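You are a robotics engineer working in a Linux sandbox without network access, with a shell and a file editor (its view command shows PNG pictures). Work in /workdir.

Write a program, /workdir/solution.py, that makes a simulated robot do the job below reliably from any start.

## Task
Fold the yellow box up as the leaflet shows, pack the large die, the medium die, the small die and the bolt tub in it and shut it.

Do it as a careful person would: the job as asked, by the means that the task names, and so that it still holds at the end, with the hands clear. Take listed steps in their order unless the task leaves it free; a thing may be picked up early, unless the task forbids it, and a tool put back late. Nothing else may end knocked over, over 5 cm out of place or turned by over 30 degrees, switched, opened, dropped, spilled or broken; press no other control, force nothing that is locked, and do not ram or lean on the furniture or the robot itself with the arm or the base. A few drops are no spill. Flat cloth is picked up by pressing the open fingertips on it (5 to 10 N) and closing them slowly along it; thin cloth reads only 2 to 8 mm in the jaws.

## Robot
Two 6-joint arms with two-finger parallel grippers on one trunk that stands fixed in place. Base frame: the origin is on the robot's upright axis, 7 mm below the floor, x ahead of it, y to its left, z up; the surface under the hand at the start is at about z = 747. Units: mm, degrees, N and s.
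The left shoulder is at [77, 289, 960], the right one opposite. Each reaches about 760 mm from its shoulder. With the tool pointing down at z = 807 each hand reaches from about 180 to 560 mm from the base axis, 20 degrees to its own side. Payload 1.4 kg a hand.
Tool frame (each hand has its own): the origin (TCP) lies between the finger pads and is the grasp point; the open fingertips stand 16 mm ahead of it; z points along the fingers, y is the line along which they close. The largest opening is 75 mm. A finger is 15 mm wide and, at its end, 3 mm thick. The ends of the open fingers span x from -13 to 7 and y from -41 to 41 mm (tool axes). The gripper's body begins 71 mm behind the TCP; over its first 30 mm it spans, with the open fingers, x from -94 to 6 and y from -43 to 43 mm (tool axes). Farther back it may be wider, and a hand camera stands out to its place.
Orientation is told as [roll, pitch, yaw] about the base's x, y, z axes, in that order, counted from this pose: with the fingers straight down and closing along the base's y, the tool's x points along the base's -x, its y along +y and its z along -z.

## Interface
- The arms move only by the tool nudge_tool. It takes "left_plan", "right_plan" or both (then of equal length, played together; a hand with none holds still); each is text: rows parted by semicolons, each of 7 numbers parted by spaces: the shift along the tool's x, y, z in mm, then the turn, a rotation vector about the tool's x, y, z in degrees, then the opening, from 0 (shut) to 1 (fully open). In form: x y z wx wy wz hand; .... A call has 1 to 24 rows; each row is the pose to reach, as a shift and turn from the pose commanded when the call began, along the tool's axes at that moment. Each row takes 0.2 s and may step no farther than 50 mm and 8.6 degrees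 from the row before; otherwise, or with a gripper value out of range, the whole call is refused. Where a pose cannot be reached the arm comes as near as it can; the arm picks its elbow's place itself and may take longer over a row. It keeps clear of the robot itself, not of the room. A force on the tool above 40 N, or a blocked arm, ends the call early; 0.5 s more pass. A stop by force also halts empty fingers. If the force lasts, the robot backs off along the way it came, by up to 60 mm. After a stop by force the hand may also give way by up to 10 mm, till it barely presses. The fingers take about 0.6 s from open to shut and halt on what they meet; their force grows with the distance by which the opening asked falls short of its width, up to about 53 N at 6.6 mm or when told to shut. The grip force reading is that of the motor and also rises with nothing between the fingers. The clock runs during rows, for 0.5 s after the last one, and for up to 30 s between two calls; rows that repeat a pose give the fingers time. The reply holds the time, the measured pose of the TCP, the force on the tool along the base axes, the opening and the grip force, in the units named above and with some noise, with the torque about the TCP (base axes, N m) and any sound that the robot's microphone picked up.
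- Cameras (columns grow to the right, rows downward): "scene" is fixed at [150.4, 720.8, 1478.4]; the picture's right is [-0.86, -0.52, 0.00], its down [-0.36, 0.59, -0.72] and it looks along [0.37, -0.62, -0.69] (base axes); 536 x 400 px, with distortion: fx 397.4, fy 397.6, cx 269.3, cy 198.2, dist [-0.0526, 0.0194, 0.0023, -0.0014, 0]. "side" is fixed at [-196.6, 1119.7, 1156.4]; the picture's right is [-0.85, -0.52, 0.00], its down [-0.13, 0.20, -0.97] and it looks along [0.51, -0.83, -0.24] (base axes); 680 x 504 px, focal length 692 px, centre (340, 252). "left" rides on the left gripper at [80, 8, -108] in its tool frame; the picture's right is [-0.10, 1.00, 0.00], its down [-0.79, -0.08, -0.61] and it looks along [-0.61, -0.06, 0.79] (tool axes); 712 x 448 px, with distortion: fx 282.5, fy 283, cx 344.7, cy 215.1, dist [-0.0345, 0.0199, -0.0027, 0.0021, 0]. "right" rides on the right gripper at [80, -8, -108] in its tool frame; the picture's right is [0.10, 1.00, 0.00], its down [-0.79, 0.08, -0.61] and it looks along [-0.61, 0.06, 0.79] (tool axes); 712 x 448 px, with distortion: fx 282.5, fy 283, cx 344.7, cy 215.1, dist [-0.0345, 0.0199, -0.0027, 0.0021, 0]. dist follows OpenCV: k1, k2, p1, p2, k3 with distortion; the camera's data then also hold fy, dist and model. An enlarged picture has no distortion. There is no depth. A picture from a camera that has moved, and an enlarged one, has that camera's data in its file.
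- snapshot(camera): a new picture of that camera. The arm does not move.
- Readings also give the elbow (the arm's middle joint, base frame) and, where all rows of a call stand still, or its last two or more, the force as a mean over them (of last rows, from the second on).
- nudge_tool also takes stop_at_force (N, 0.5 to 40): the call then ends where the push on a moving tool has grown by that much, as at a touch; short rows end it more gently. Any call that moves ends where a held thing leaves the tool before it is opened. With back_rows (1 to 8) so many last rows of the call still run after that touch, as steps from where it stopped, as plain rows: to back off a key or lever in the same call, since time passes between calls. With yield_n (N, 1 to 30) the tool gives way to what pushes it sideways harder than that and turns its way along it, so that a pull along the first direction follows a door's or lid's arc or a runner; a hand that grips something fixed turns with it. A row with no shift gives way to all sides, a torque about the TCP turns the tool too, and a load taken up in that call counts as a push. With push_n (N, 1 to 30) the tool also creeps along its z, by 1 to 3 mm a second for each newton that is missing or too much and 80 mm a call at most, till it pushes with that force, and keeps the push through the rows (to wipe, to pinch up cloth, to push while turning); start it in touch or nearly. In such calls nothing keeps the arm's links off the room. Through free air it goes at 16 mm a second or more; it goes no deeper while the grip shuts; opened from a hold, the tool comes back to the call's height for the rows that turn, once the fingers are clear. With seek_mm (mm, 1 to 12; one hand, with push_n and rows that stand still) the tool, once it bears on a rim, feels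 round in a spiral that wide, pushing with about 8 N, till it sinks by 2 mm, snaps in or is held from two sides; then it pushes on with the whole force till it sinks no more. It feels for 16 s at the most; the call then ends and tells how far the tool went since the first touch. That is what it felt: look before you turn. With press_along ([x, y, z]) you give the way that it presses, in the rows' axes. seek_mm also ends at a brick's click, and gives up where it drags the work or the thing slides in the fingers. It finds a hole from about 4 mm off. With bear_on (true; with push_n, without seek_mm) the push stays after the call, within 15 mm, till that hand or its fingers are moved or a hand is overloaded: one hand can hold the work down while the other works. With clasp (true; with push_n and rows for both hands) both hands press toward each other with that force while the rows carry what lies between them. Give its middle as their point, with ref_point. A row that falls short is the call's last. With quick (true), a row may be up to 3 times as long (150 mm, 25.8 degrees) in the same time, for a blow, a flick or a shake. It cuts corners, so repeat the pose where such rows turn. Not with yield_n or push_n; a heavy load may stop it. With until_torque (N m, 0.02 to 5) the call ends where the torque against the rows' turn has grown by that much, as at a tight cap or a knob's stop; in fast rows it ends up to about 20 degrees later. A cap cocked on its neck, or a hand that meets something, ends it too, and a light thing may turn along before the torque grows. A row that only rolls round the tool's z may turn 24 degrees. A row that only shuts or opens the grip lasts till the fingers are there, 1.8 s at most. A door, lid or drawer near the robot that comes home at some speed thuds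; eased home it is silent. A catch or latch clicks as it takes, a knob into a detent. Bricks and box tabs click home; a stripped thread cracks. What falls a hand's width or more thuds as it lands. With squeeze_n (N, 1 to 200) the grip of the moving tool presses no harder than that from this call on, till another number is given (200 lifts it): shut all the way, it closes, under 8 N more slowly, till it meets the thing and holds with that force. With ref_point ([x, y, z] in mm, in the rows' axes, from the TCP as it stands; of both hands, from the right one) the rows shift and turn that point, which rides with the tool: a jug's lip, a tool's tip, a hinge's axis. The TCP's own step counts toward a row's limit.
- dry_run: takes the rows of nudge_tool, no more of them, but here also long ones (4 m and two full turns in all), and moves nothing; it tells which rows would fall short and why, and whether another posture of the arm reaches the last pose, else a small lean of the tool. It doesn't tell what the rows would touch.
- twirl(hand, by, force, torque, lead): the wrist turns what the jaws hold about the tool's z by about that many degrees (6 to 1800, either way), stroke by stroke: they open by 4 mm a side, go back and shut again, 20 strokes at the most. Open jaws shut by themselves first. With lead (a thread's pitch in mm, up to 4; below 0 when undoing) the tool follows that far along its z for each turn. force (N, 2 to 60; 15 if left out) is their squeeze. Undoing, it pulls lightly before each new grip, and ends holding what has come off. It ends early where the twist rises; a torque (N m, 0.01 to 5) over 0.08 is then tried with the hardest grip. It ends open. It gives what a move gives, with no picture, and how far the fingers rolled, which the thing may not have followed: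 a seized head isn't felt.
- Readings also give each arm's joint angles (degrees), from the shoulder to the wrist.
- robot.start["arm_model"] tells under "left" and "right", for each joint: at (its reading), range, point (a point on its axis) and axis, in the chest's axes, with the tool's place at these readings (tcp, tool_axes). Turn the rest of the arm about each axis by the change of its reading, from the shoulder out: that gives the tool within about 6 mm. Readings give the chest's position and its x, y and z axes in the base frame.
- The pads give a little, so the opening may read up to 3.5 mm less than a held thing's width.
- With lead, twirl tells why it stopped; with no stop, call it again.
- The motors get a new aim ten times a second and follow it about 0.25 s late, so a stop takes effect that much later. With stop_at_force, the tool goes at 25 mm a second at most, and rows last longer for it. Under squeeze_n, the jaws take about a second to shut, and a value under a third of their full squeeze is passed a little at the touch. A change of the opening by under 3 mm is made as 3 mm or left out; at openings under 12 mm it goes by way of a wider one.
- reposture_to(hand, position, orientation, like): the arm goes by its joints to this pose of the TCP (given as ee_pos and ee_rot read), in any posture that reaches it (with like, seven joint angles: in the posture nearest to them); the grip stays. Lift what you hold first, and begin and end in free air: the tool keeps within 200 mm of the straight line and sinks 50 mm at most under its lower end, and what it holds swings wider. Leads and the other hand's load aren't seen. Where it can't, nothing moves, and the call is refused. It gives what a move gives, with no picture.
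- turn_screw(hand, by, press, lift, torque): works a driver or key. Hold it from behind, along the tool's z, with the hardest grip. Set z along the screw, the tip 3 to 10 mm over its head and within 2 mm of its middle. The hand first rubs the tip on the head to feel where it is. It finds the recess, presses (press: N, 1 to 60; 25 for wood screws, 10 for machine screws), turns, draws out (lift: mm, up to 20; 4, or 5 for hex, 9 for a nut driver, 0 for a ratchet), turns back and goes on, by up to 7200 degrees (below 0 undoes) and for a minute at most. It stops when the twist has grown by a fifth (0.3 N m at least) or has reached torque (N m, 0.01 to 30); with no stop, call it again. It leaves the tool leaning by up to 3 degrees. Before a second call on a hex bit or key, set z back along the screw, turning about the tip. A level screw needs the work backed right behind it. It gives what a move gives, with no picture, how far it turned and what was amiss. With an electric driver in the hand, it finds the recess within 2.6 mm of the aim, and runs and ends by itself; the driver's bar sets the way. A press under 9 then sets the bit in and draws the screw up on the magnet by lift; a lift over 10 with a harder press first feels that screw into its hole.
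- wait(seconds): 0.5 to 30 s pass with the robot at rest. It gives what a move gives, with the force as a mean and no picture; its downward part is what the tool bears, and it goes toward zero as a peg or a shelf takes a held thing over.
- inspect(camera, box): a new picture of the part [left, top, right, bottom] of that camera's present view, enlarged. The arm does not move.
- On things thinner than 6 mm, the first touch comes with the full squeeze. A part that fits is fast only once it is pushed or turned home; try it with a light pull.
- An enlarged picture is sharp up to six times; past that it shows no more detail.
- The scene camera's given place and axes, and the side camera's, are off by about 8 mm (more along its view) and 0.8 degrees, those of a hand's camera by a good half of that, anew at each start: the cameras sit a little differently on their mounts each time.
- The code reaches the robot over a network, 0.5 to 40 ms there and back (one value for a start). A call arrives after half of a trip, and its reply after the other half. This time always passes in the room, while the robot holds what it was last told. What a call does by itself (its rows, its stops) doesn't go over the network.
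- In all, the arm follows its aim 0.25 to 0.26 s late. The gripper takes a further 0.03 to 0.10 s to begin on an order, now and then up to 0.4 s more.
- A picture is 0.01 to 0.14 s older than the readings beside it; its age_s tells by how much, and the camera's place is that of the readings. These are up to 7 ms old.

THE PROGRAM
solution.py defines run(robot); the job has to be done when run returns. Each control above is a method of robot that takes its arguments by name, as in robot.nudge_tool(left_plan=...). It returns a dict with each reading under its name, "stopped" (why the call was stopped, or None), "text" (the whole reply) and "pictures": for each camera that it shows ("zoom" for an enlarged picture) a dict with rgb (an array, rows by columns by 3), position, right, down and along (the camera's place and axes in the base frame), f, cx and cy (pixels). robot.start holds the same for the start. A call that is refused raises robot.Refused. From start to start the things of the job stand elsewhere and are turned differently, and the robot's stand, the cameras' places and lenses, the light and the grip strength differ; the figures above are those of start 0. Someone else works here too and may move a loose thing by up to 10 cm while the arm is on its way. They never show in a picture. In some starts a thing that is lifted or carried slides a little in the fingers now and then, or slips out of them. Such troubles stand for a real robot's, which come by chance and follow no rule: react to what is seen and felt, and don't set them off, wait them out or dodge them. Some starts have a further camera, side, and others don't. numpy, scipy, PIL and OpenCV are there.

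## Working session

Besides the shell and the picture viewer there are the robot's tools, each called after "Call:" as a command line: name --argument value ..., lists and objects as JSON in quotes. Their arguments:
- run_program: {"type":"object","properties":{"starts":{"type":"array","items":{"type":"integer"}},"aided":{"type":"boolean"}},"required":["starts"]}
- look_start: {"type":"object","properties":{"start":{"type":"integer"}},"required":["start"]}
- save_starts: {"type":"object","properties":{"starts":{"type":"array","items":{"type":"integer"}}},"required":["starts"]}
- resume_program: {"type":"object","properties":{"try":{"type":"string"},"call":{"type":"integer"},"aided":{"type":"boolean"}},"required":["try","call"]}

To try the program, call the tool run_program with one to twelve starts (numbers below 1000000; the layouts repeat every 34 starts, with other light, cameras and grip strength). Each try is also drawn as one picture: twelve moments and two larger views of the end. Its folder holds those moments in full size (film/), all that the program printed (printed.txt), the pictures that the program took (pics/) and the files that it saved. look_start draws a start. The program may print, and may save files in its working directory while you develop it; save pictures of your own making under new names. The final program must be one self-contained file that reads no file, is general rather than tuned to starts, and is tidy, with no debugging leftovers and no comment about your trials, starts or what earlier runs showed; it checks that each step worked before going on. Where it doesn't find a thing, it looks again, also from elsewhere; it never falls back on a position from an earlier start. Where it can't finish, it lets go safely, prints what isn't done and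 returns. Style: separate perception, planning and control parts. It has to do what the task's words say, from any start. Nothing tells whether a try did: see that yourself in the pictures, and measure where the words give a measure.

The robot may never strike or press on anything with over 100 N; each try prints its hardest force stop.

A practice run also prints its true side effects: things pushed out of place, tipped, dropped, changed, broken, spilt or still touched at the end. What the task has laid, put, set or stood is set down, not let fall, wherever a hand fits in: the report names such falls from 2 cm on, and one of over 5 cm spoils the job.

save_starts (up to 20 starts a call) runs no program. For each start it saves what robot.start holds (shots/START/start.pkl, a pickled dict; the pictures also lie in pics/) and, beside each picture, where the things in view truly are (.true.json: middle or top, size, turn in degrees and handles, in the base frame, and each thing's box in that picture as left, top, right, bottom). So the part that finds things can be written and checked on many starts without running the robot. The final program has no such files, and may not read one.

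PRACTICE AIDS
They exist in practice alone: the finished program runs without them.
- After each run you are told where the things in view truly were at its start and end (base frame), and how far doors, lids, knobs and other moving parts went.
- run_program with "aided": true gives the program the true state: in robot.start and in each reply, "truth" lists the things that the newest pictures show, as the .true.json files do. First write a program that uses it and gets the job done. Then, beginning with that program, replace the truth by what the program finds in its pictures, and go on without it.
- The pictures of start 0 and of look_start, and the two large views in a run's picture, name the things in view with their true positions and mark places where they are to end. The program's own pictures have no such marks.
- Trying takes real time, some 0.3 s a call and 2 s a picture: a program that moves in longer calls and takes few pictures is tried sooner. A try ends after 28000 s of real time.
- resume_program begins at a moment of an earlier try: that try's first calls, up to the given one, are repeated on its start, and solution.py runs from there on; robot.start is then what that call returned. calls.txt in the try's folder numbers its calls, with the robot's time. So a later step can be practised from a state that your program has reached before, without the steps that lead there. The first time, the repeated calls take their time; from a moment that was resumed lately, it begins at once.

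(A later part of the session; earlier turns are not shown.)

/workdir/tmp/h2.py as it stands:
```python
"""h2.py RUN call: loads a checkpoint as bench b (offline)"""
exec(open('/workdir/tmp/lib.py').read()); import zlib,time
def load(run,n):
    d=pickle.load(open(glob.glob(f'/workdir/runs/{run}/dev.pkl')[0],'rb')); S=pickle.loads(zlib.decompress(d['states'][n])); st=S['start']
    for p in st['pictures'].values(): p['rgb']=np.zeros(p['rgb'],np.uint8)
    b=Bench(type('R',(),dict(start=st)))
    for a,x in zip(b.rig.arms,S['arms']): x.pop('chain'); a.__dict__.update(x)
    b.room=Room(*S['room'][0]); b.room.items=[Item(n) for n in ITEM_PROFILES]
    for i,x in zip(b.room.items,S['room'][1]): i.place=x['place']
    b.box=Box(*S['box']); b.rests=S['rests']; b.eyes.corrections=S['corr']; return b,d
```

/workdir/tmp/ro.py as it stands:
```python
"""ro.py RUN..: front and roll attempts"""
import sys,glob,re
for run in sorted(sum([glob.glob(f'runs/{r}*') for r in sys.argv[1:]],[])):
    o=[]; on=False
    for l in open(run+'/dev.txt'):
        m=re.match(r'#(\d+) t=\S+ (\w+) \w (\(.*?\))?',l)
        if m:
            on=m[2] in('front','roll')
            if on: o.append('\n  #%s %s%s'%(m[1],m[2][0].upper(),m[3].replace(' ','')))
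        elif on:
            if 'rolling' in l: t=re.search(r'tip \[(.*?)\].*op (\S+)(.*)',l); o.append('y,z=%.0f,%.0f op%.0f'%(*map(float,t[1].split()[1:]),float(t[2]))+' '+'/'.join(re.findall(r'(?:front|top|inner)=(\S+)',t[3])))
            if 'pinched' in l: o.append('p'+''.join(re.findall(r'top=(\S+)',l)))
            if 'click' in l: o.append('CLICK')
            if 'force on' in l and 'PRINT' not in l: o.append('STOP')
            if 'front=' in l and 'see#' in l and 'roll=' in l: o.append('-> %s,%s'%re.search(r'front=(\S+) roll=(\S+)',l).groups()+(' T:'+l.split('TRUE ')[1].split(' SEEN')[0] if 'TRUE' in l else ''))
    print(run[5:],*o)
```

```bash
cd /workdir && cat src/ways.py
```

```text
LENGTHS = {"near_side": 48.2, "far_side": 48.2, "near_wing": 40.1, "far_wing": 40.1, "flap": 40.0}
FLOOR_HALF, WALL, TOP, INNER, LID = 71.5, 48.1, 6.8, 46.3, 133.1
PIN_FORCE = 22.0
FLAT, STEEP = 5.0, 50.0
SLANTS = (0, -10, 10, -20, 20)
EAR_GOALS = {"front": 164.0, "back": 174.0}


def ray(degrees):
    return np.array([cosd(degrees), sind(degrees)])


class Way:
    """A way for an arm to do a move: tool poses in the box frame that it has to reach, and places that it presses on."""

    def __init__(self, arm, keys=(), opening=JAWS, cost=0.0, presses=((0, 0, 0),), **details):
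        self.arm, self.keys, self.opening, self.cost, self.presses = arm, np.array(keys), opening, cost, np.array(presses)
        self.__dict__.update(details)


class Hinge:
    """The plane across a crease, with places as (outward, up) from the crease, and a hand whose jaws close in it."""

    def __init__(self, name, along, flip, slant, box=Box(np.eye(4))):
        parent, point, axis, _ = PANELS[name]
        axis = np.array([*axis, 0.0])
        axes = np.array([np.cross([0, 0, 1], axis), -axis, [0, 0, 1]]).T
        self.frame = box.panels[parent] @ pose(axes, [*point, CARD / 2] + np.abs(axis) * along)
        self.name, self.along, self.flip, self.slant = name, along, flip, slant

    def on(self, box):
        return Hinge(self.name, self.along, self.flip, self.slant, box)

    def hand(self, place, lean, outward=0.0):
        """The tool pose that leans inward so much and has the point so far outward of its fingertips' middle at a place."""
        closing = np.array([cosd(lean), 0, sind(lean)])
        y, z = self.flip * closing, rot(closing, self.slant) @ [closing[2], 0, -closing[0]]
        tips = np.array([place[0], 0, place[1] + 6 * abs(sind(self.slant))]) - outward * closing
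        return self.frame @ poses_of(np.array([np.cross(y, z), y, z]).T, tips)

    def step(self, place, lean, width, finger=0, force=(0, 0), bearing=None, jaws=None, speed=None):
        """A waypoint with the inner (-1) or outer (1) fingertip at a place; that one, or the bearing one, exerts a force."""
        at = TIP + [0, self.flip * (finger if bearing is None else bearing) * width / 2, 0]
        return Step(self.hand(place, lean, finger * width / 2), width if jaws is None else jaws,
                    self.frame[:3, :3] @ [force[0], 0, force[1]], speed, at)

    def point(self, outward):
        return apply(self.frame, (outward, 0, 0))

    def place_of(self, arm, finger=0):
        """Where a fingertip is, and the hand's lean."""
        T = inv(self.frame) @ arm.pose
        place = apply(T, TIP + [0, self.flip * finger * arm.opening / 2, 0])
        return place[[0, 2]], np.degrees(np.arctan2(self.flip * T[2, 1], self.flip * T[0, 1]))


def hinges(name, alongs, slants):
    """The hinges at these places along a crease, the first being the best, each with its cost."""
    return [(Hinge(name, along, flip, slant), abs(along - alongs[0]) / 100 + (slant / 15) ** 2)
            for along, flip, slant in product(alongs, (1, -1), slants)]


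class Move:
    """The ways to do one move, and where the other hand may pin the box meanwhile, with the shapes that the box takes."""

    def __init__(self, ways, pins=None, shapes=({},)):
        self.ways, self.pins, self.shapes = ways, pins, shapes


def pins_at(places):
    """All tool poses, with their costs, that put shut fingers on the flat card at one of these places (x, y, cost)."""
    places = np.array(places, float)
    tips = np.c_[places[:, :2], np.full(len(places), CARD)] + np.abs(ATTITUDES[::2, None, 2, :1]) * [0, 0, 6]
    return Way(None, poses_of(ATTITUDES[::2, None], tips).reshape(-1, 4, 4), 0, ((TILTS[::2, None] / 30) ** 2 + places[:, 2]).ravel())


def scraping(box, way, touched, wanted=18):
    """Cost of the hand's coming near standing panels other than those that it is to touch."""
    hand = hand_balls(way.opening, way.arm.hand)
    return shortfall(box.clearance((placed(box.pose @ way.keys, hand[:, :3]), hand[:, 3]), touched).min(), wanted, 6)


def foothold_for(name, angle):
    """How far inside its crease a fingertip stands while the other one takes a panel that stands at this angle."""
    length = LENGTHS[name]
    return min(24 if angle < FLAT else length + 5, JAWS - length * cosd(angle) - CARD / 2 - 7.5)


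def bending(arms, name, steepest):
    """Ways to bend a panel that stands at up to this angle; a low one may be begun with less lean where the reach is short."""
    ways, alongs = [], (200, 184, 216) if "wing" in name else (0, -40, 40)
    for (hinge, cost), arm, lean in product(hinges(name, alongs, SLANTS), arms, (35, 28) if steepest <= STEEP else [35]):
        keys = [((-20, 50), 0, -37), ((-20, 0), -7, -37), ((-20, 0), lean, -30), ((-foothold_for(name, steepest), 0), lean, -30)]
        ways.append(Way(arm, [hinge.hand(*key) for key in keys], JAWS, cost + 35 - lean,
                        [hinge.point(-20), hinge.point(LENGTHS[name] + 4)], hinge=hinge, lean=lean))
    return Move(ways)


def springs_back_to(angle):
    return 0.61 * angle - 8


def ear_grip(name, side, angle, heading, flip):
    """The tool pose in the box frame with the jaws round an ear from above; they may be turned farther than the ear."""
    wall = PANELS[name][0]
    across, along = np.sign(PANELS[wall][1][0]), np.sign(PANELS[name][1][1])
    x, z = np.array([0, flip * along, 0]), np.array([-across, 0, 0])
    ear, jaws = panel_poses({wall: side, name: angle})[name], panel_poses({wall: 89, name: max(angle, heading)})[name]
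    return poses_of(jaws[:3, :3] @ np.array([x, np.cross(z, x), z]).T, apply(ear, (across * 114.5, along * 109, CARD / 2)),
                    TIP - [3, 0, 0])


@cache
def ear_turning(arms, name, start, goal):
    ways = []
    for flip, lead in product((1, -1), (0, 24, 48)):
        first = ear_grip(name, 76, start, start + lead, flip)
        keys = [above(first, 45), first] + [ear_grip(name, 89, angle, 0, flip) for angle in np.arange(goal, start + lead, -24)]
        ways += [Way(arm, keys, 20, (lead / 40) ** 2, flip=flip, lead=lead, goal=goal) for arm in arms]
    return Move(ways, pins_at([(x, y, 0) for x in (-55, 0, 55) for y in (-152, 0, 160, 225)]))


def ear_plans(arms, name, start):
    """An ear is turned in one go, or in two with a new grip between them."""
    start, last = 8 * round(start / 8), EAR_GOALS[name.split("_")[1]]
    return [[ear_turning(arms, name, start, last)]] + [
        [ear_turning(arms, name, start, goal), ear_turning(arms, name, springs_back_to(goal), last)]
        for goal in (102, 126, 150) if springs_back_to(goal) > start + 12]


FRONT_PINS = pins_at([(x, y, cost) for x in (-45, 0, 45) for y, cost in ((15, 0), (42, 0.4), (100, 6))] + [(0, 58, 1.2)])


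def front_raising(arm):
    keys = [((112, 50), -13, 12), ((110, 0), -13, 12), ((-6, 81), -12, 12), ((52, 25), -10), ((80, 85), -12, 12)]
    return Move([Way(arm, [hinge.hand(*key) for key in keys], 24, cost, [hinge.point(0), hinge.point(105)], hinge=hinge)
                 for hinge, cost in hinges("front", (0, -15, 15), SLANTS)], FRONT_PINS)


def top_creasing(arm):
    keys = [((27, 92), -10, -33), ((27, 24), -10, -33), ((34, 10), 3, -6)]
    return Move([Way(arm, [hinge.hand(*key) for key in keys], 66, cost, hinge=hinge)
                 for hinge, cost in hinges("front", (0, -15, 15), SLANTS)], FRONT_PINS, [{"front": 60}])


def front_rolling(arm):
    keys = [((72, 42), -25, -19), ((86, 78), -25, -19), ((-30, 55), -15, -19), ((-9, 14), -16), ((-3, 14), 3), ((-3, 80), 0)]
    return Move([Way(arm, [hinge.hand(*key) for key in keys], 50, 2 * cost, hinge=hinge)
                 for hinge, cost in hinges("front", (0, -20, 20), SLANTS)], FRONT_PINS, [{"front": 90, "top": 70}])


def flap_grip(hinge, box, back, height=22):
    """The tool pose that holds the flap by its faces with the back wall raised so far; the flap gives a little."""
    flap = box.folds["flap"] - back / 3
    return hinge.on(box.folded({"back": back})).hand(height * ray(flap), flap - 90)


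def lid_lifting(arms):
    box = Box(np.eye(4), {"flap": 58})
    ways = [Way(arm, [flap_grip(hinge, box, *key) for key in ((0, 60), (0, 22), (30, 22), (62, 22), (25, 70))], 30, cost, hinge=hinge)
            for hinge, cost in hinges("flap", (0, -40, 40), (0, -12, 12, -24, 24)) for arm in arms]
    return Move(ways, pins_at([(x, y, 0) for x in (-45, 0, 45) for y in (-35, -10)]), [{"back": 62, "lid": 20}])


def under_lid(back, lid, along):
    """The place on the lid's outer face so far from its crease, seen from the back wall's crease."""
    return WALL * ray(back) + along * ray(back + lid) - CARD / 2 * ray(back + lid + 90)


def lid_pushing(arm):
    keys = [(215, 95), (205, 38), under_lid(16, 0, 108), under_lid(55, 15, 110), under_lid(90, 25, 105)]
    ways = [Way(arm, [hinge.hand(key, -40) for key in keys], 0, cost, hinge=hinge)
            for hinge, cost in hinges("back", (0, -35, 35), (0, -12, 12, -24, 24))]
    return Move(ways, pins_at([(x, y, 0) for x in (-45, 0, 45) for y in (-35, -22, -10)]), [{"back": 84, "lid": lid} for lid in (0, 25)])


def lid_lowering(arm):
    keys = [((175, 85), -40), ((185, 140), -40), (under_lid(70, 15, 105), -40), (under_lid(90, 66, 95), -35), (under_lid(90, 92, 100), -35)]
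    return Move([Way(arm, [hinge.hand(*key) for key in keys], 0, cost, hinge=hinge)
                 for hinge, cost in hinges("back", (0, -25, 25), (0, -12, 12, -24, 24))])


def flap_tucking(arm):
    return Move([Way(arm, [hinge.hand(place, -40) for place in ((58, 100), (-22, 72), (-14, 56))], 0, cost, hinge=hinge)
                 for hinge, cost in hinges("front", (0, -25, 25), (0, -12, 12, -24, 24))])


HAND_CORNERS = np.array([[80, 0, -120, 17], [-80, -40, -65, 18], [-80, 40, -65, 18], [-10, -50, -50, 12], [-10, 50, -50, 12],
                         [0, -38, 12, 4], [0, 38, 12, 4], [-43, 0, -175, 28]], float)


def carrying(arms, box):
    """Ways to take the box elsewhere by a standing wall."""
    ways = []
    walls = ["front"] if box.folds["front"] > 80 else []
    for name in walls + [side for side in ("near_side", "far_side") if box.folds[side] > STEEP]:
        wall = box.folds[name]
        for (hinge, cost), arm in product(hinges(name, (0, -35, 35), (0, -15, 15, -30, 30)), arms):
            keys = [hinge.hand(height * ray(wall) - [3.4 * (name == "front"), 0], max(wall - 90, -22)) for height in (24, 70)]
            ways.append(Way(arm, keys, 35, cost / 2))
            ways[-1].cost += scraping(box, ways[-1], [*carried_by(name), "near_front_ear", "far_front_ear"] if name == "front" else [name])
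    return Move(ways)


def placed(poses, points):
    """These points as each of the poses carries them."""
    return np.asarray(points) @ np.swapaxes(poses[..., :3, :3], -1, -2) + poses[..., None, :3, 3]


def rough_cost(room, arm, poses):
    """Cost of tool poses, with only the hand's corners checked for room."""
    corners = placed(poses, HAND_CORNERS[:, :3]), HAND_CORNERS[:, 3]
    return strain(arm, arm.angles(poses)) + shortfall(trunk_clearance(corners), 24, 10) + shortfall(room.clearance(corners), 16, 7)


def are_near(box_poses, T):
    return np.linalg.norm(box_poses[:, :3, 3] - T[:3, 3], axis=1) + 1.5 * np.abs(yaw_of(box_poses) - yaw_of(T)) < 32


class Estimates:
    """Quick estimates of what the ways to do a move cost with the box at each of many poses."""

    def __init__(self, room, box_poses):
        self.room, self.box_poses, self.known = room, box_poses, {}
        self.setbacks = 3 * sum(are_near(box_poses, T) for T in room.setbacks)

    def of_pose(self, arm, key):
        label = (arm.hand, key.round(2).tobytes())
        if label not in self.known:
            self.known[label] = rough_cost(self.room, arm, self.box_poses @ key)
        return self.known[label]

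    def of_way(self, way):
        overhang = np.minimum(shortfall(self.room.support(placed(self.box_poses, way.presses)), 18, 8), [60, 4][:len(way.presses)])
        return way.cost + np.max([self.of_pose(way.arm, key) for key in way.keys], 0) + overhang.sum(1) + self.setbacks

    def of_move(self, move):
        return np.array([self.of_way(way) for way in move.ways])

    def of_task(self, plans):
        return np.min([sum(self.of_move(move).min(0) + 0.3 for move in plan) for plan in plans], 0)


def best_pin(room, box, move, way, arm):
    """The way in which an arm best pins the box while the other works that way."""
    poses = move.pins.keys
    q = arm.angles(box.pose @ poses)
    cost = move.pins.cost + shortfall(room.support(apply(box.pose, tip_of(poses))), 25, 8)
    hovers = box.pose @ poses @ pose(p=(0, 0, -60))
    cost += np.maximum(rough_cost(room, arm, box.pose @ poses), rough_cost(room, arm, hovers))
    work = way.arm.angles(box.pose @ way.keys)
    kept = np.argsort(cost)[:1200]
    kept = kept[cost[kept] < cost.min() + 12]
    (centres, radii), (work_centres, work_radii) = arm_balls(arm, q[kept], 0), arm_balls(way.arm, work, way.opening)
    gaps = clearance((centres[:, ::3], radii[::3]), (work_centres[:, ::3], work_radii[::3]))
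    cost[kept] += shortfall(room.clearance((centres, radii)), 16, 7)
    for shape in move.shapes:
        cost[kept] += shortfall(box.folded(shape).clearance((centres[:, :68:2], radii[:68:2])), 19, 6)
    kept = kept[np.argsort(cost[kept] + shortfall(gaps, 85, 25))[:40]]
    cost = cost[kept] + shortfall(arm_clearance(arm, q[kept], 0, way.arm, work, way.opening), 62, 20)
    pressing = np.array([angles + arm.give(angles, np.eye(6)[2] * -PIN_FORCE) for angles in q[kept]])
    cost += shortfall(trunk_clearance(arm_balls(arm, pressing, 0, as_read=True)), 24, 8)
    return Way(arm, [poses[kept[cost.argmin()]]], 0, cost.min())


def best_way(room, box, move, arms):
    """The way in which a move is best done with the box where it lies, the other hand's pin if any, and the cost."""
    rough = Estimates(room, box.pose[None]).of_move(move)[:, 0]
    best = (None, None, np.inf)
    for k in np.argsort(rough)[:5]:
        way, pin = move.ways[k], None
        cost = rough[k] + crowding(room, way.arm, way.arm.angles(box.pose @ way.keys), way.opening).max()
        if move.pins and cost < min(best[2] - 1, 100):
            pin = best_pin(room, box, move, way, arms[way.arm is arms[0]])
            cost += pin.cost
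        if cost < best[2] and (pin or not move.pins):
            best = (way, pin, cost)
    return best


def best_start(room, box, plans, arms):
    """Of the plans for a task, the way and the pin for the first move of the cheapest, and that plan's cost."""
    estimates, best = Estimates(room, box.pose[None]), (None, None, np.inf)
    for rough, k in sorted((estimates.of_task([plan])[0], k) for k, plan in enumerate(plans)):
        if rough < min(best[2] - 1, 100):
            found = [best_way(room, box, move, arms) for move in plans[k]]
            best = min(best, (*found[0][:2], sum(cost + 0.3 for _, _, cost in found)), key=lambda option: option[2])
    return best


def berths(room, box):
    """Poses to which the box can be slid past the things on the table, and where the table bears it."""
    start = np.array([*box.pose[:3, 3], yaw_of(box.pose)])
    ends = np.array(list(product(range(310, 540, 15), range(-60, 330, 20), [start[2]], range(-40, 61, 10))))
    body = apply(inv(box.pose), box.points())[::7]
    bearing = np.array([(0, 0, 0), (0, -60, 0), (30, 170, 0), (70, body[:, 1].min(), 0), (60, body[:, 1].max(), 0)])
    gap_now, support_now = room.distance(apply(box.pose, body)).min(), room.support(apply(box.pose, bearing))
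    for share in (1, 0.75, 0.5, 0.25):
        poses = np.array([level_pose(*place) for place in start + share * (ends - start)]).reshape(-1, 4, 4)
        free = room.distance(placed(poses, body)).min(1) >= min(16, gap_now - 3 + 12 * share)
        ends = ends[free & (room.support(placed(poses, bearing)) >= np.minimum([58, 30, 20, 0, 0], support_now - 6)).all(1)]
    return np.array([level_pose(*place) for place in [start, *ends]])


def best_berth(room, box, arms, open_tasks, later_tasks, limit):
    """Where to take the box so that an open task, and as many others as can be, are in reach: pose and way, or None."""
    carry = carrying(arms, box)
    if not carry.ways:
        return None
    poses = berths(room, box)
    estimates = Estimates(room, poses)
    carries = estimates.of_move(carry)
    carries = carries + carries[:, :1]
    now = np.array([estimates.of_task(plans) for plans in open_tasks])
    total = carries.min(0) / 2 + 2 * np.minimum(now, limit + 3).sum(0) + np.linalg.norm(poses[:, :3, 3] - box.pose[:3, 3], axis=1) / 200
    total += sum(np.minimum(estimates.of_task(plans), limit + 3) for plans in later_tasks) / 2
    total[(now.min(0) > 0.7 * limit) | (carries.min(0) > 2 * limit)] = np.inf
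    for _ in range(40):
        k = total.argmin()
        if np.isinf(total[k]):
            return None
        if any(best_start(room, box.moved(poses[k]), open_tasks[j], arms)[2] < 0.8 * limit for j in np.argsort(now[:, k])[:2]):
            return carry.ways[carries[:, k].argmin()], poses[k]
        total[are_near(poses, poses[k])] = np.inf
    return None


def item_in_the_way(room, box, arms, open_tasks, limit):
    """The item nearest to the box of the fewest that have to go for an open task to come in reach, or None."""
    items = sorted((item for item in room.items if item.shifts < 2),
                   key=lambda item: (item.shifts, np.linalg.norm(box.points() - item.place, axis=1).min()))
    cleared = copy(room)
    for gone in [[item] for item in items] + [items[:count] for count in range(2, len(items) + 1)]:
        cleared.items = [item for item in room.items if item not in gone]
        if (any(best_start(cleared, box, plans, arms)[2] < limit for plans in open_tasks)
                or best_berth(cleared, box, arms, open_tasks, [], limit)):
            return gone[0]
    return None


GRIP_TILTS = np.arange(-50, 51, 10)
GRIP_ATTITUDES = np.array([[rot("z", heading) @ rot("y", tilt) @ TOOL_DOWN for heading in range(0, 360, 10)] for tilt in GRIP_TILTS])
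GRIP_POINT, GRIP_HEIGHT, GRIP_ROOM, OVER_WALL = np.array([-2.0, 0.0, 6.0]), 19.0, 26.0, 56.0
APPROACH, OUT_OF_REACH = pose(p=(0, 0, -52)), 450.0
CORNERS = np.array([(x, y, CARD) for y in (28, -22) for x in (37, -37)])


def grips_at(room, box, arm, item, place, play):
    """Tool poses, by tilt and heading, with the jaws round an item at a place and so much wider than it, and their costs."""
    poses = poses_of(GRIP_ATTITUDES, place + [0, 0, GRIP_HEIGHT], GRIP_POINT)
    q = arm.angles(poses)
    centres, radii = balls = arm_balls(arm, q, 2 * item.radius + play)
    cost = strain(arm, q) + strain(arm, arm.angles(poses @ APPROACH)) + (GRIP_TILTS[:, None] / 20) ** 2
    cost += shortfall(trunk_clearance(balls), 24, 10) + shortfall((centres[..., 2] - radii)[..., radii > 7].min(-1) - room.level, 18, 6)
    return poses, cost + shortfall(np.minimum(room.clearance(balls, item), box.clearance(balls)), 12, 5)


def best_transfer(room, box, arms, item, places):
    """The best way to take an item to one of the places; its keys are the tool poses at the item and at the place."""
    options = []
    for arm in arms:
        grips, grip_costs = grips_at(room, box, arm, item, item.place, GRIP_ROOM)
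        for rank, place in enumerate(places):
            releases, costs = grips_at(room, box, arm, item, place, 10)
            costs += strain(arm, arm.angles(above(releases, OVER_WALL)))
            total = grip_costs.min(1) + costs.min(1) + rank + [3 * item.failures[arm, tilt] for tilt in GRIP_TILTS]
            tilt = total.argmin()
            keys = grips[tilt, grip_costs[tilt].argmin()], releases[tilt, costs[tilt].argmin()]
            options.append(Way(arm, keys, min(2 * item.radius + GRIP_ROOM, JAWS), total[tilt], place=place, tilt=GRIP_TILTS[tilt]))
    if not options:
        raise GiveUp(f"there is no free place for the {item.name}")
    return min(options, key=lambda way: way.cost)


def free_corners(room, box, item):
    """The places in the box that have room for an item: its corners or, failing those, the roomiest other place."""
    corners = apply(box.pose, CORNERS)
    others = apply(box.pose, square(48, 4) * [1, 0.6, 1] + [0, 2, CARD])
    corners = corners[room.distance(corners, item) > item.radius + 2]
    return corners if len(corners) else others[[room.distance(others, item).argmax()]]


def free_places(room, box, arm, item):
    """Places on the table, the handiest for an arm first, with room round them."""
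    places = room.places(40)[::7]
    from_box = cKDTree(box.points()[:, :2]).query(places[:, :2])[0]
    places = places[(room.distance(places + [0, 0, 10], item) > 55) & (from_box > 75)]
    return places[np.argsort(np.linalg.norm(places - arm.chain.points[0] - [380, 0, 0], axis=1))[:24:3]]


def stowing(arm, corner):
    """Ways to stand an item in a corner of the open box."""
    box = Box(np.eye(4), {**dict.fromkeys(NAMES[1:], 90), "back": 42, "lid": 8, "flap": 55})
    ways = []
    for tilt, attitudes in zip(GRIP_TILTS[3:8:2], GRIP_ATTITUDES[3:8:2, ::3]):
        for T in poses_of(attitudes, corner + [0, 0, GRIP_HEIGHT], GRIP_POINT):
            ways.append(Way(arm, [T, above(T, OVER_WALL)], 52, (tilt / 20) ** 2))
            ways[-1].cost += scraping(box, ways[-1], [], 12)
    return Move([way for way in ways if way.cost < 5])
```

```bash
cd /workdir && cat tmp/fr.py; python tmp/ro.py 132 135 | grep -v ' R(' | cut -c1-110
```

```text
"""fr.py RUN:call ...: readings during front raising"""
exec(open('/workdir/tmp/h2.py').read())
for x in sys.argv[1:]:
    run,n=x.split(':'); n=int(n); d=pickle.load(open(f'/workdir/runs/{run}/dev.pkl','rb')); b,d=load(run,max(k for k in d['states'] if k<=n)); L=open(f'/workdir/runs/{run}/dev.txt').read()
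    m=re.search(r'#%d t=\S+ (\w+) (\w) (\(.*?\)).*?see#(\d+).*?see#(\d+) \S+ (\S+ \S+)'%n,L,re.S); arm=b.rig.right; h=Hinge('front',*eval(m[3]),b.box); print(x,m[3],m[6]); o=[]
    for k,f,r in d['calls']:
        if int(m[4])<k<int(m[5]) and f=='nudge_tool':
            arm.read(r); (p,l)=h.place_of(arm,1); F=h.frame[:3,:3].T@arm.force
            o.append('%d (%.0f,%.0f) l%.0f F%.0f,%.0f'%(k,*p,l,F[0],F[2]))
    print('  '+' | '.join(o[1:8]))
132_start68 
  #417 F(0,-1,20) -> 6,28 
  #434 F(-15,-1,20) -> 37,28 T:nbe=90 
132_start70 
  #413 F(15,-1,0) -> -1,5 
  #435 F(15,-1,0) -> 31,31 
132_start72 
  #330 F(-15,-1,20) -> 2,-2 
  #346 F(-15,-1,20) -> 33,30 
132_start73 
  #368 F(0,1,10) -> 1,12 
  #388 F(0,1,10) -> 39,19 
132_start75 
  #375 F(0,-1,0) -> 0,12 
  #396 F(0,-1,0) -> 38,19 
132_start76 
  #333 F(-15,-1,0) -> 30,30 
132_start77 
  #396 F(0,-1,10) -> -0,5 
  #416 F(0,-1,10) -> 40,21 
132_start78 
  #365 F(0,-1,0) -> -0,7 
  #384 F(0,-1,0) -> 37,24 
132_start79
132_start80 
  #442 F(0,-1,20) -> 0,45 
  #459 F(-15,-1,20) -> 2,46 
  #475 F(-15,-1,20) -> 2,46 
  #490 F(-15,-1,20) -> 2,45 
  #508 F(0,-1,20) STOP 
  #538 F(-15,-1,20) -> 3,46 
  #553 F(-15,-1,20) -> 3,49
135_start74 
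  #337 F(15,-1,20) -> 1,45 
  #354 F(-15,-1,20) -> 37,44 
135_start79
135_start81 
  #331 F(0,1,0) -> -0,-3 
  #349 F(0,1,0) -> -0,-2 
  #362 F(0,1,0) -> -1,-1 
  #375 F(0,1,0) -> -2,-0 
  #388 F(0,1,0) -> -0,-2 
  #402 F(0,1,0) -> -1,-3 
  #418 F(0,1,0) -> -1,-2
135_start82 
  #428 F(-15,-1,20) -> -0,0 
  #447 F(-15,-1,20) -> 43,6 
135_start83 
  #400 F(0,1,10) -> 43,5 
135_start84 
  #371 F(-15,-1,20) -> 0,-0 
  #387 F(-15,-1,20) -> 0,1 
  #403 F(-15,-1,20) -> 44,5 
135_start85 
  #411 F(0,1,0) -> 10,6 
  #428 F(0,1,0) -> 42,12 
135_start86 
  #466 F(0,-1,0) -> -1,6 
  #486 F(0,-1,0) -> 29,34 
135_start87 
  #380 F(-15,-1,0) -> 28,33 
135_start88 
  #392 F(0,-1,0) -> 29,27 
```

```bash
cd /workdir; diff <(sed -n '/^def bend(/,/^def turn_ear/p' runs/136*/solution.py) <(sed -n '/^def bend(/,/^def turn_ear/p' src/folding.py); grep -n '"top"' runs/136*/solution.py | cut -c1-200 | head -20; python tmp/lg.py 136 | head -8; sed -n 1,40p src/shape.py
```

```text
44,49d43
< def crease_top(bench, way, goal):
<     """Breaks the crease at the front wall's top beforehand, which also brings the rim off the table."""
<     bench.box = bench.box.folded({"front": 0, "top": bench.box.folds["roll"], "inner": 0})
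<     bend(bench, way, goal)
< 
< 
260:        "top": ("front", (0, -119.6), (-1, 0), mirrored([(84, -126.4), (84, -119.6)])),
261:        "inner": ("top", (0, -126.4), (-1, 0), mirrored([(29.5, -172.7), (32, -175.6), (62.5, -175.6), (65, -172.7),
358:        self.folds["roll"] = self.folds["top"] + self.folds["inner"]
522:FOLD_RANGES = ([{name: (-3, 112)} for name in ("near_side", "far_side")] + [{"front": (-3, 93), "top": (-5, 185)}]
525:LOCKED = ["front", "top", "inner", "near_side", "far_side", "near_front_ear", "far_front_ear"]
526:SPRUNG_SHAPES = ({"front": 50, "top": 40, "inner": 60}, {"front": 48, "top": 35, "inner": 25},
653:    if name == "top":
655:        shapes = [{"top": top, "inner": angle - top} for row in tops for top, angle in zip(row, angles)]
672:    shown = np.concatenate([Edges(view, box, ["inner" if name == "top" else name], 1.6).strength for view in views])
702:        change = max(abs(other.folds[name] - box.folds[name]) for name in (name.replace("top", "roll") for name in ranges))
703:        if (change > (25 if "top" in ranges and box.folds["roll"] > 160 else 3) and not is_missing(other, views, list(ranges)[-1])
1066:LENGTHS = {"near_side": 48.2, "far_side": 48.2, "near_wing": 40.1, "far_wing": 40.1, "flap": 40.0, "top": 53.1}
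1156:    ways, alongs = [], (200, 184, 216) if "wing" in name else (0, -16, 16) if name == "top" else (0, -40, 40)
1161:        if name == "top":
1211:                 for hinge, cost in hinges("front", (0, -20, 20), SLANTS)], FRONT_PINS, [{"front": 90, "top": 70}])
1979:    bench.box = bench.box.folded({"front": 0, "top": bench.box.folds["roll"], "inner": 0})
2016:    rim = on_inner_wall(*(bench.box.folds[name] for name in ("front", "top", "inner")), INNER)
2037:    bench.observe([arm], {"front": (-3, 65), "top": (-5, 80)})
2082:    start = np.array([bench.box.folds[name] for name in ("front", "top", "inner")])
2090:    bench.observe([arm], {} if rig.clicked else {"front": (0, 92), "top": (0, 185)})
== 136_start81 
#198 top l: 10 16 20 24 27
#250 far_back_ear l: 83 89
#287 near_back_ear l: 91
   find#306 1 ['m1', 'l0', 's1', 'b1']
   find#308 2 ['m1', 's3', 'l4', 'b1']
   find#310 3 ['s3', 'l5', 'm8', 'b4']
   move#310 m R (350,-50)>(438,-192) tilt 0 cost 0
TRUNK_FRONT, TRUNK_TOP, SHOULDER = 183.0, 858.0, (77.0, 289.0)
FINGER_SECTIONS = ((14.5, -6, 3), (3, -15, 4.5), (-9, -26, 6.5), (-23, -43, 12), (-37, -64, 18), (-52, -90, 24))


def hand_balls(opening, hand):
    """The gripper as balls (x, y, z, radius) in the tool frame."""
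    fingers = [(x, s * (opening + thick) / 2, z, thick / 2) for s in (-1, 1) for z, back, thick in FINGER_SECTIONS
               for x in np.linspace(6 - thick / 2, back + thick / 2, 2 + int(-back / 20))]
    body = [(x, y, -72, 13) for x in (-83, -58, -32, -6) for y in (-28, 0, 28)]
    motor = [(-43, 0, z, 28) for z in (-100, -125, -150, -175)]
    camera = [(x, 0, -125, 8) for x in (0, 25, 50)] + [(80, 8 if hand == "left" else -8, -120, 17)]
    return np.array(fingers + body + motor + camera, float)


def arm_balls(arm, q, opening, as_read=False):
    """Centres and radii of the balls that fill an arm: where it truly is, or where its motors read it to be."""
    chain = arm.chain
    F = chain.frames(q if as_read else q + arm.offset)
    shoulder, elbow, wrist, swivel = (turned(F[i][..., :3, :3], chain.points[i]) + F[i][..., :3, 3] for i in (1, 2, 3, 4))
    links = [swivel, (swivel + wrist) / 2, wrist] + [wrist + (elbow - wrist) * s for s in np.linspace(0.15, 1, 7)]
    links += [elbow + (shoulder - elbow) * s for s in np.linspace(0.2, 1, 5)]
    hand, T = hand_balls(opening, arm.hand), F[-1] @ chain.tool
    centres = hand[:, :3] @ np.swapaxes(T[..., :3, :3], -1, -2) + T[..., None, :3, 3]
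    return np.concatenate([centres, np.stack(links, -2)], -2), np.r_[hand[:, 3], 47, 44, 55, [45] * 12]


def trunk_clearance(balls):
    """Least gap of the balls to the trunk, and of the small ones, which make up the hand, to the shoulders."""
    centres, radii = balls
    x, y, z = np.moveaxis(centres, -1, 0)
    shoulders = np.where(radii < 40, np.hypot(x - SHOULDER[0], np.abs(y) - SHOULDER[1]) - 48, np.inf)
    return (np.minimum(np.maximum(x - TRUNK_FRONT, z - TRUNK_TOP), shoulders) - radii).min(-1)


def clearance(balls, others):
    """Least gap between each posture's balls and all the other balls."""
    (a, ra), (b, rb) = balls, others
    b, rb = b.reshape(-1, 3).astype(np.float32), np.broadcast_to(rb, b.shape[:-1]).ravel().astype(np.float32)
    a = a.astype(np.float32)
    squared = (a * a).sum(-1)[..., None] - 2 * a @ b.T + (b * b).sum(-1)
```

```bash
cd /workdir && python tmp/fr.py 135_start81:349 135_start81:362 135_start82:428 135_start82:447 135_start83:400 135_start84:371 135_start84:387 135_start84:403 135_start85:411 135_start86:466 135_start87:380 135_start88:392 132_start72:330 132_start72:346 132_start73:368 2>&1 | sed -E 's/^  [0-9]+ [^|]*\| [^|]*\|/  /'
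```

```text
135_start81:349 (0, 1, 0) front=-0 roll=-2
   357 (27,82) l-17 F7,-0 | 358 (-22,85) l-13 F3,0 | 359 (76,112) l-11 F-6,-1
135_start81:362 (0, 1, 0) front=-1 roll=-1
   370 (27,82) l-17 F7,1 | 371 (-20,85) l-13 F9,-1 | 372 (78,111) l-11 F-6,-1
135_start82:428 (-15, -1, 20) front=-0 roll=0
   440 (113,7) l-10 F4,2 | 441 (97,2) l-10 F16,13 | 442 (27,80) l-16 F7,0 | 443 (-21,87) l-13 F11,-1 | 444 (78,114) l-11 F-7,-0
135_start82:447 (-15, -1, 20) front=43 roll=6
   459 (97,2) l-10 F19,14 | 460 (48,75) l-12 F10,1 | 461 (-6,83) l-10 F12,-1 | 462 (79,111) l-11 F-6,-1
135_start83:400 (0, 1, 10) front=43 roll=5
   411 (114,5) l-9 F5,1 | 412 (111,8) l-10 F0,-1 | 413 (97,1) l-10 F17,13 | 414 (49,76) l-12 F9,2 | 415 (-6,84) l-10 F12,2
135_start84:371 (-15, -1, 20) front=0 roll=-0
   381 (96,0) l-10 F17,14 | 382 (32,76) l-15 F7,0 | 383 (-21,87) l-13 F6,-0 | 384 (79,111) l-11 F-6,0
135_start84:387 (-15, -1, 20) front=0 roll=1
   396 (113,6) l-10 F4,2 | 397 (95,0) l-10 F19,13 | 398 (31,77) l-15 F7,-0 | 399 (-22,86) l-13 F0,1 | 400 (77,112) l-11 F-8,1
135_start84:403 (-15, -1, 20) front=44 roll=5
   413 (95,0) l-10 F16,14 | 414 (51,73) l-11 F10,1 | 415 (-11,85) l-11 F6,-0 | 416 (78,111) l-11 F-6,0
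135_start85:411 (0, 1, 0) front=10 roll=6
   420 (111,4) l-10 F-0,-3 | 421 (114,4) l-9 F1,-3 | 422 (97,-0) l-10 F19,12 | 423 (65,72) l-9 F12,3 | 424 (-19,85) l-13 F9,-1
135_start86:466 (0, -1, 0) front=-1 roll=6
   477 (108,7) l-10 F1,2 | 478 (110,6) l-10 F0,2 | 479 (97,-3) l-10 F16,14 | 480 (33,69) l-14 F3,-1 | 481 (-18,81) l-12 F4,-2
135_start87:380 (-15, -1, 0) front=28 roll=33
   391 (96,-1) l-10 F16,12 | 392 (50,68) l-11 F7,0 | 393 (-9,82) l-11 F6,2 | 394 (78,110) l-12 F-3,-1
135_start88:392 (0, -1, 0) front=29 roll=27
   402 (96,-3) l-10 F16,12 | 403 (53,70) l-10 F8,2 | 404 (-11,85) l-11 F8,1 | 405 (77,112) l-11 F-2,-2
132_start72:330 (-15, -1, 20) front=2 roll=-2
   339 (110,7) l-10 F3,1 | 340 (95,1) l-10 F20,16 | 341 (22,75) l-16 F6,1 | 342 (-23,85) l-13 F8,-1 | 343 (75,112) l-11 F-4,-1
132_start72:346 (-15, -1, 20) front=33 roll=30
   355 (95,1) l-10 F19,15 | 356 (47,70) l-12 F9,0 | 357 (-15,85) l-12 F10,-0 | 358 (76,111) l-12 F-5,0
132_start73:368 (0, 1, 10) front=1 roll=12
   379 (113,5) l-10 F1,-2 | 380 (112,6) l-10 F2,-2 | 381 (96,1) l-11 F20,14 | 382 (21,86) l-17 F5,0 | 383 (-21,85) l-13 F7,-0
```

```bash
cd /workdir && sed -n 1154,1166p runs/136*/solution.py; grep -n "crease_top\|\"top\"" runs/136*/solution.py | sed -n '14,30p' | cut -c1-220; cat src/track.py | sed -n 1,187p
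```

```text
def bending(arms, name, steepest):
    """Ways to bend a panel that stands at up to this angle; a low one may be begun with less lean where the reach is short."""
    ways, alongs = [], (200, 184, 216) if "wing" in name else (0, -16, 16) if name == "top" else (0, -40, 40)
    for (hinge, cost), arm, lean in product(hinges(name, alongs, SLANTS), arms, (35, 28) if steepest <= STEEP else [35]):
        keys = [((-20, 50), 0, -37), ((-20, 0), -7, -37), ((-20, 0), lean, -30), ((-foothold_for(name, steepest), 0), lean, -30)]
        ways.append(Way(arm, [hinge.hand(*key) for key in keys], JAWS, cost + 35 - lean,
                        [hinge.point(-20), hinge.point(LENGTHS[name] + 4)], hinge=hinge, lean=lean))
        if name == "top":
            ways[-1].cost += scraping(Box(np.eye(4), {"near_side": 82, "far_side": 82}), ways[-1], [])
    return Move(ways)


def springs_back_to(angle):
1161:        if name == "top":
1211:                 for hinge, cost in hinges("front", (0, -20, 20), SLANTS)], FRONT_PINS, [{"front": 90, "top": 70}])
1977:def crease_top(bench, way, goal):
1979:    bench.box = bench.box.folded({"front": 0, "top": bench.box.folds["roll"], "inner": 0})
2016:    rim = on_inner_wall(*(bench.box.folds[name] for name in ("front", "top", "inner")), INNER)
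2037:    bench.observe([arm], {"front": (-3, 65), "top": (-5, 80)})
2082:    start = np.array([bench.box.folds[name] for name in ("front", "top", "inner")])
2090:    bench.observe([arm], {} if rig.clicked else {"front": (0, 92), "top": (0, 185)})
2339:        [task("top", {"roll": 26}, bending(arms, "top", 25), partial(crease_top, goal=85), 9)],
CARRIES = np.array([[crease in lineage(name) for crease in NAMES] for name in NAMES])
EDGE_CONTRAST, SURPRISE, BOX_SEEN = 20.0, 10.0, 0.25
FOLD_RANGES = ([{name: (-3, 112)} for name in ("near_side", "far_side")] + [{"front": (-3, 93), "top": (-5, 185)}]
               + [{name: (-30, 118)} for name in NAMES if name.endswith("ear")] + [{"back": (-3, 93), "lid": (-15, 100)}]
               + [{name: (-3, 112)} for name in ("near_wing", "far_wing", "flap")])
LOCKED = ["front", "top", "inner", "near_side", "far_side", "near_front_ear", "far_front_ear"]
SPRUNG_SHAPES = ({"front": 50, "top": 40, "inner": 60}, {"front": 48, "top": 35, "inner": 25},
                 {"back": 58, "lid": 50, "flap": 58}, {"back": 58, "lid": 50, "flap": 0}, {"back": 22, "lid": 55}, {"back": 38, "lid": 85})


def card_met(frames, eye, targets):
    """For rays from the eye through targets, how far (mm) past the target each panel is met; infinite where it isn't."""
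    R, p = frames[:, :3, :3], frames[:, None, :3, 3]
    start, way = (eye - p) @ R, (targets - eye) @ R
    share = (CARD / 2 - start[..., 2]) / np.where(np.abs(way[..., 2]) < 1e-6, 1e-6, way[..., 2])
    met = panel_at(start[..., :2] + share[..., None] * way[..., :2]) == np.arange(len(frames))[:, None]
    return np.where(met & (share > 0), (share - 1) * np.linalg.norm(targets - eye, axis=1), np.inf).T


class Edges:
    """The rims of the named panels that a view ought to show, and how far off (mm) it shows an edge for each."""

    def __init__(self, view, box, names, reach):
        frames, eye = np.array(list(box.panels.values())), view.pose[:3, 3]
        folds = np.abs([box.folds[name] for name in NAMES])
        chosen = np.isin(RIM_PANEL, [NAMES.index(name) for name in names])
        chosen &= (RIM_BEYOND < 0) | (folds[np.maximum(RIM_PANEL, RIM_BEYOND)] > 25)
        panel, cut = RIM_PANEL[chosen], RIM_BEYOND[chosen] < 0
        R = frames[panel, :3, :3]
        points, outward, face = turned(R, RIM_POINT[chosen]) + frames[panel, :3, 3], turned(R, RIM_NORMAL[chosen]), R[..., 2]
        sight = unit(eye - points)
        facing = (sight * face).sum(1)
        points = points + face * np.sign(facing)[:, None] * CARD / 2
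        across = unit(np.cross(sight, np.cross(outward, face))) * np.sign(facing)[:, None]
        own = np.eye(len(NAMES), dtype=bool)[panel]
        covered = ((card_met(frames, eye, points) < 0) & ~own).any(1)
        backed = (np.isfinite(card_met(frames, eye, points + 2.5 * across)) & ~own).any(1)
        shown = view.sees(points) & view.sees(points + 3 * across) & ~covered & (np.abs(facing) > 0.08) & (cut | ~backed)
        self.panel, self.points, self.across, self.backed = panel[shown], points[shown], across[shown], backed[shown]
        self.measure(view, reach)

    def measure(self, view, reach):
        pixels = view.project(self.points)
        per_mm = view.project(self.points + self.across) - pixels
        self.grain = np.maximum(1 / (np.linalg.norm(per_mm, axis=1) + 1e-6), 0.6)
        steps = np.linspace(-reach, reach, 2 * int(np.clip(2.5 * reach, 4, 30)) + 1)
        inner, outer = (sample(view.smooth, pixels[:, None] + per_mm[:, None] * (steps + s * self.grain[:, None])[..., None])
                        for s in (-1.3, 1.3))
        drop = yellowness(inner) - yellowness(outer)
        shading = 0.8 * np.abs(inner[..., 1] - outer[..., 1]) * (np.minimum(yellowness(inner), yellowness(outer)) > 35)
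        contrast = np.where(self.backed[:, None], np.maximum(drop, shading), drop)
        k, rows = (contrast * (1 - 0.3 * (steps / reach) ** 2))[:, 1:-1].argmax(1) + 1, np.arange(len(pixels))
        a, b, c = (contrast[rows, k + i] for i in (-1, 0, 1))
        self.offset = steps[k] + (steps[1] - steps[0]) * np.clip(0.5 * (a - c) / np.minimum(a - 2 * b + c, -1e-6), -1, 1)
        self.found = b > EDGE_CONTRAST
        self.strength = np.clip(b / EDGE_CONTRAST - 0.5, 0, 1)

    def score(self):
        """Rims that are shown count for this shape of the box, missing ones against it."""
        return (self.strength - np.where(self.backed, 0.3, 0.5)).sum()


def edge_rows(edges, box, view):
    """How the edges move with the box's shift and turn and its folds, and with the camera's turn and shift."""
    frames = box.panels
    axes = np.array([frames[name][:3, :3] @ [*PANELS[name][2], 0] for name in NAMES])
    pivots = np.array([apply(frames[name], [*PANELS[name][1], CARD / 2]) for name in NAMES])
    axes[0] = [0, 0, 1]
    turns = (np.cross(axes, edges.points[:, None] - pivots) * edges.across[:, None]).sum(-1) * CARRIES[edges.panel]
    camera = np.c_[np.radians(np.cross(edges.points - view.pose[:3, 3], edges.across)), edges.across]
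    return np.c_[edges.across[:, :2], np.radians(turns)], -camera


def fit_box(box, views, reaches, place_spread, fold_spread, names=NAMES):
    """Fits the box, and the views' poses within their spread, to the edges. Gives it and the doubt about each fold."""
    spread = np.concatenate([np.array([1, 1, 0.3]) * place_spread, [fold_spread.get(name, 0.01) for name in NAMES[1:]]]
                            + [view.spread for view in views])
    total, count = np.zeros(len(spread)), len(NAMES) + 2
    for reach in reaches:
        rows, offsets, grains = [], [], []
        for k, view in enumerate(views):
            edges = Edges(view, box, names, reach)
            row = np.zeros((len(edges.points), len(spread)))
            row[:, :count], row[:, count + 6 * k:count + 6 * k + 6] = edge_rows(edges, box, view)
            used = edges.found & ((reach < 5) | ~edges.backed)
            rows.append(row[used]), offsets.append(edges.offset[used]), grains.append(edges.grain[used])
        J, offset, grain = np.vstack(rows), np.concatenate(offsets), np.concatenate(grains)
        step = np.zeros(len(spread))
        for scale in (0.6, 0.3, 0.2, 0.2):
            weight = 1 / (1 + ((offset - J @ step) / (scale * reach + 0.2 * grain)) ** 2) / (2.5 * grain + 0.2 * reach) ** 2
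            H = (J.T * weight) @ J + np.diag(spread ** -2.0)
            step = np.linalg.solve(H, (J.T * weight) @ offset - total / spread ** 2)
        total += step
        box = Box(level_pose(*(box.pose[:3, 3] + [*step[:2], 0]), yaw_of(box.pose) + step[2]),
                  {name: box.folds[name] + change for name, change in zip(NAMES[1:], step[3:])})
        for view, change in zip(views, step[count:].reshape(-1, 6)):
            view.pose = pose(nudged(change)[:3, :3] @ view.pose[:3, :3], view.pose[:3, 3] + change[3:])
    return box, dict(zip(NAMES, np.sqrt(np.diag(np.linalg.inv(H)))[2:]))


def agreement(box, views, names=NAMES):
    """The share of the box's outline that the views show where it ought to be, and the number of such points."""
    edges = [Edges(view, box, names, 3.0) for view in views]
    good = np.concatenate([(e.found & (np.abs(e.offset) < 0.7 + 0.6 * e.grain))[~e.backed] for e in edges])
    return good.sum() / max(len(good), 1), good.sum()


def is_seen(box, views):
    return agreement(box, views)[0] > BOX_SEEN


def search_place(box, views, span=130.0, turn=45.0):
    """The place near its last one at which most of the box falls on yellow."""
    body = apply(inv(box.pose), box.points())[::17]
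    shifts = np.array(list(product(np.linspace(-span, span, 27), np.linspace(-span, span, 27), [0]))) + box.pose[:3, 3]
    masks = [cv2.GaussianBlur((yellowness(view.smooth) > 45).astype(np.float32), (0, 0), 2) for view in views]
    best = (-np.inf, box)
    for yaw in yaw_of(box.pose) + np.linspace(-turn, turn, 19):
        points = body @ rot("z", yaw).T + shifts[:, None]
        score = sum(np.where(view.sees(points), sample(mask, view.project(points)), 0.75).sum(1) for view, mask in zip(views, masks))
        if score.max() > best[0]:
            best = (score.max(), box.moved(level_pose(*shifts[score.argmax()], yaw)))
    return best[1]


def likeness(box, views, names):
    return sum(Edges(view, box, names, 1.6).score() for view in views)


def search_fold(box, views, name, low, high, apart=()):
    """The box with one crease at the angle that the views bear out best. The front wall's top counts as one with the next."""
    names = NAMES if name == "lid" else [panel for panel in carried_by(name) if panel not in apart]
    angles = np.arange(low, high + 1, 2.5)
    if name == "top":
        name, tops = "roll", np.clip(np.outer((0.1, 0.5, 0.75, 0.97), angles), angles - 125, 95)
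        shapes = [{"top": top, "inner": angle - top} for row in tops for top, angle in zip(row, angles)]
    else:
        shapes = [{name: angle} for angle in angles]
    return max(map(box.folded, shapes), key=lambda b: likeness(b, views, names) - 0.05 * abs(b.folds[name] - box.folds[name]))


def search_folds(box, views, loose):
    """The box fitted to the views after a search through the range of each loose crease."""
    for name, (low, high) in loose.items():
        later = [crease for crease in loose if name in lineage(crease)[1:]]
        box = search_fold(box, views, name, low, high, carried_by(*later))
    locked = LOCKED if box.folds["roll"] > 165 else []
    return fit_box(box, views, (4.5, 3, 2, 1.5), 3, {name: 15 if name in loose else 0.1 if name in locked else 4 for name in NAMES})[0]


def is_missing(box, views, name):
    """Whether the views lack much of the rim that they ought to show of a panel."""
    shown = np.concatenate([Edges(view, box, ["inner" if name == "top" else name], 1.6).strength for view in views])
    return shown.sum() < max(0.6 * len(shown), 10)


def track_box(box, views, loose):
    """Follows the box from its expected state; loose gives the range of each crease that may be far from that.

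    Where that fits badly, it is also tried sprung open and at other places."""
    steady = [name for name in NAMES if name not in carried_by(*loose)]
    shapes = [box] + [box.folded(shape) for shape in SPRUNG_SHAPES if set(list(shape)[:2]) <= set(loose)]
    fits = []
    for strayed, shape in [(0, box), *product((1, 2), shapes)]:
        tried = [copy(view) for view in views]
        fit = search_place(shape, views) if strayed > 1 else shape
        fit = fit_box(fit, tried, *(((14, 9, 6, 4, 2.5), 15) if strayed else ((4, 2.5), 3)), {}, steady)[0]
        if shape is not box:
            fit = fit_box(fit, tried, (14, 9, 6), 3, dict.fromkeys(carried_by(*loose), 8))[0]
        fit = search_folds(fit, tried, loose if shape is box else {})
        fits.append((likeness(fit, tried, NAMES) - SURPRISE * strayed / 2, fit, tried))
        if max(agreement(*fit[1:])[0] for fit in fits) > (0.92 if not strayed else 0.55 if shape is shapes[-1] else 0.8):
            break
    _, fit, tried = max(fits, key=lambda fit: fit[0])
    views[:] = tried
    return fit


def review_folds(box, views, settled):
    """The box with any crease, but for the settled ones, put right that the views clearly show at quite another angle."""
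    for ranges in (ranges for ranges in FOLD_RANGES if not ranges.keys() & settled):
        other = search_folds(box, [copy(view) for view in views], ranges)
        change = max(abs(other.folds[name] - box.folds[name]) for name in (name.replace("top", "roll") for name in ranges))
        if (change > (25 if "top" in ranges and box.folds["roll"] > 160 else 3) and not is_missing(other, views, list(ranges)[-1])
                and likeness(other, views, NAMES) > likeness(box, views, NAMES) + SURPRISE):
            box = other
    return box
```

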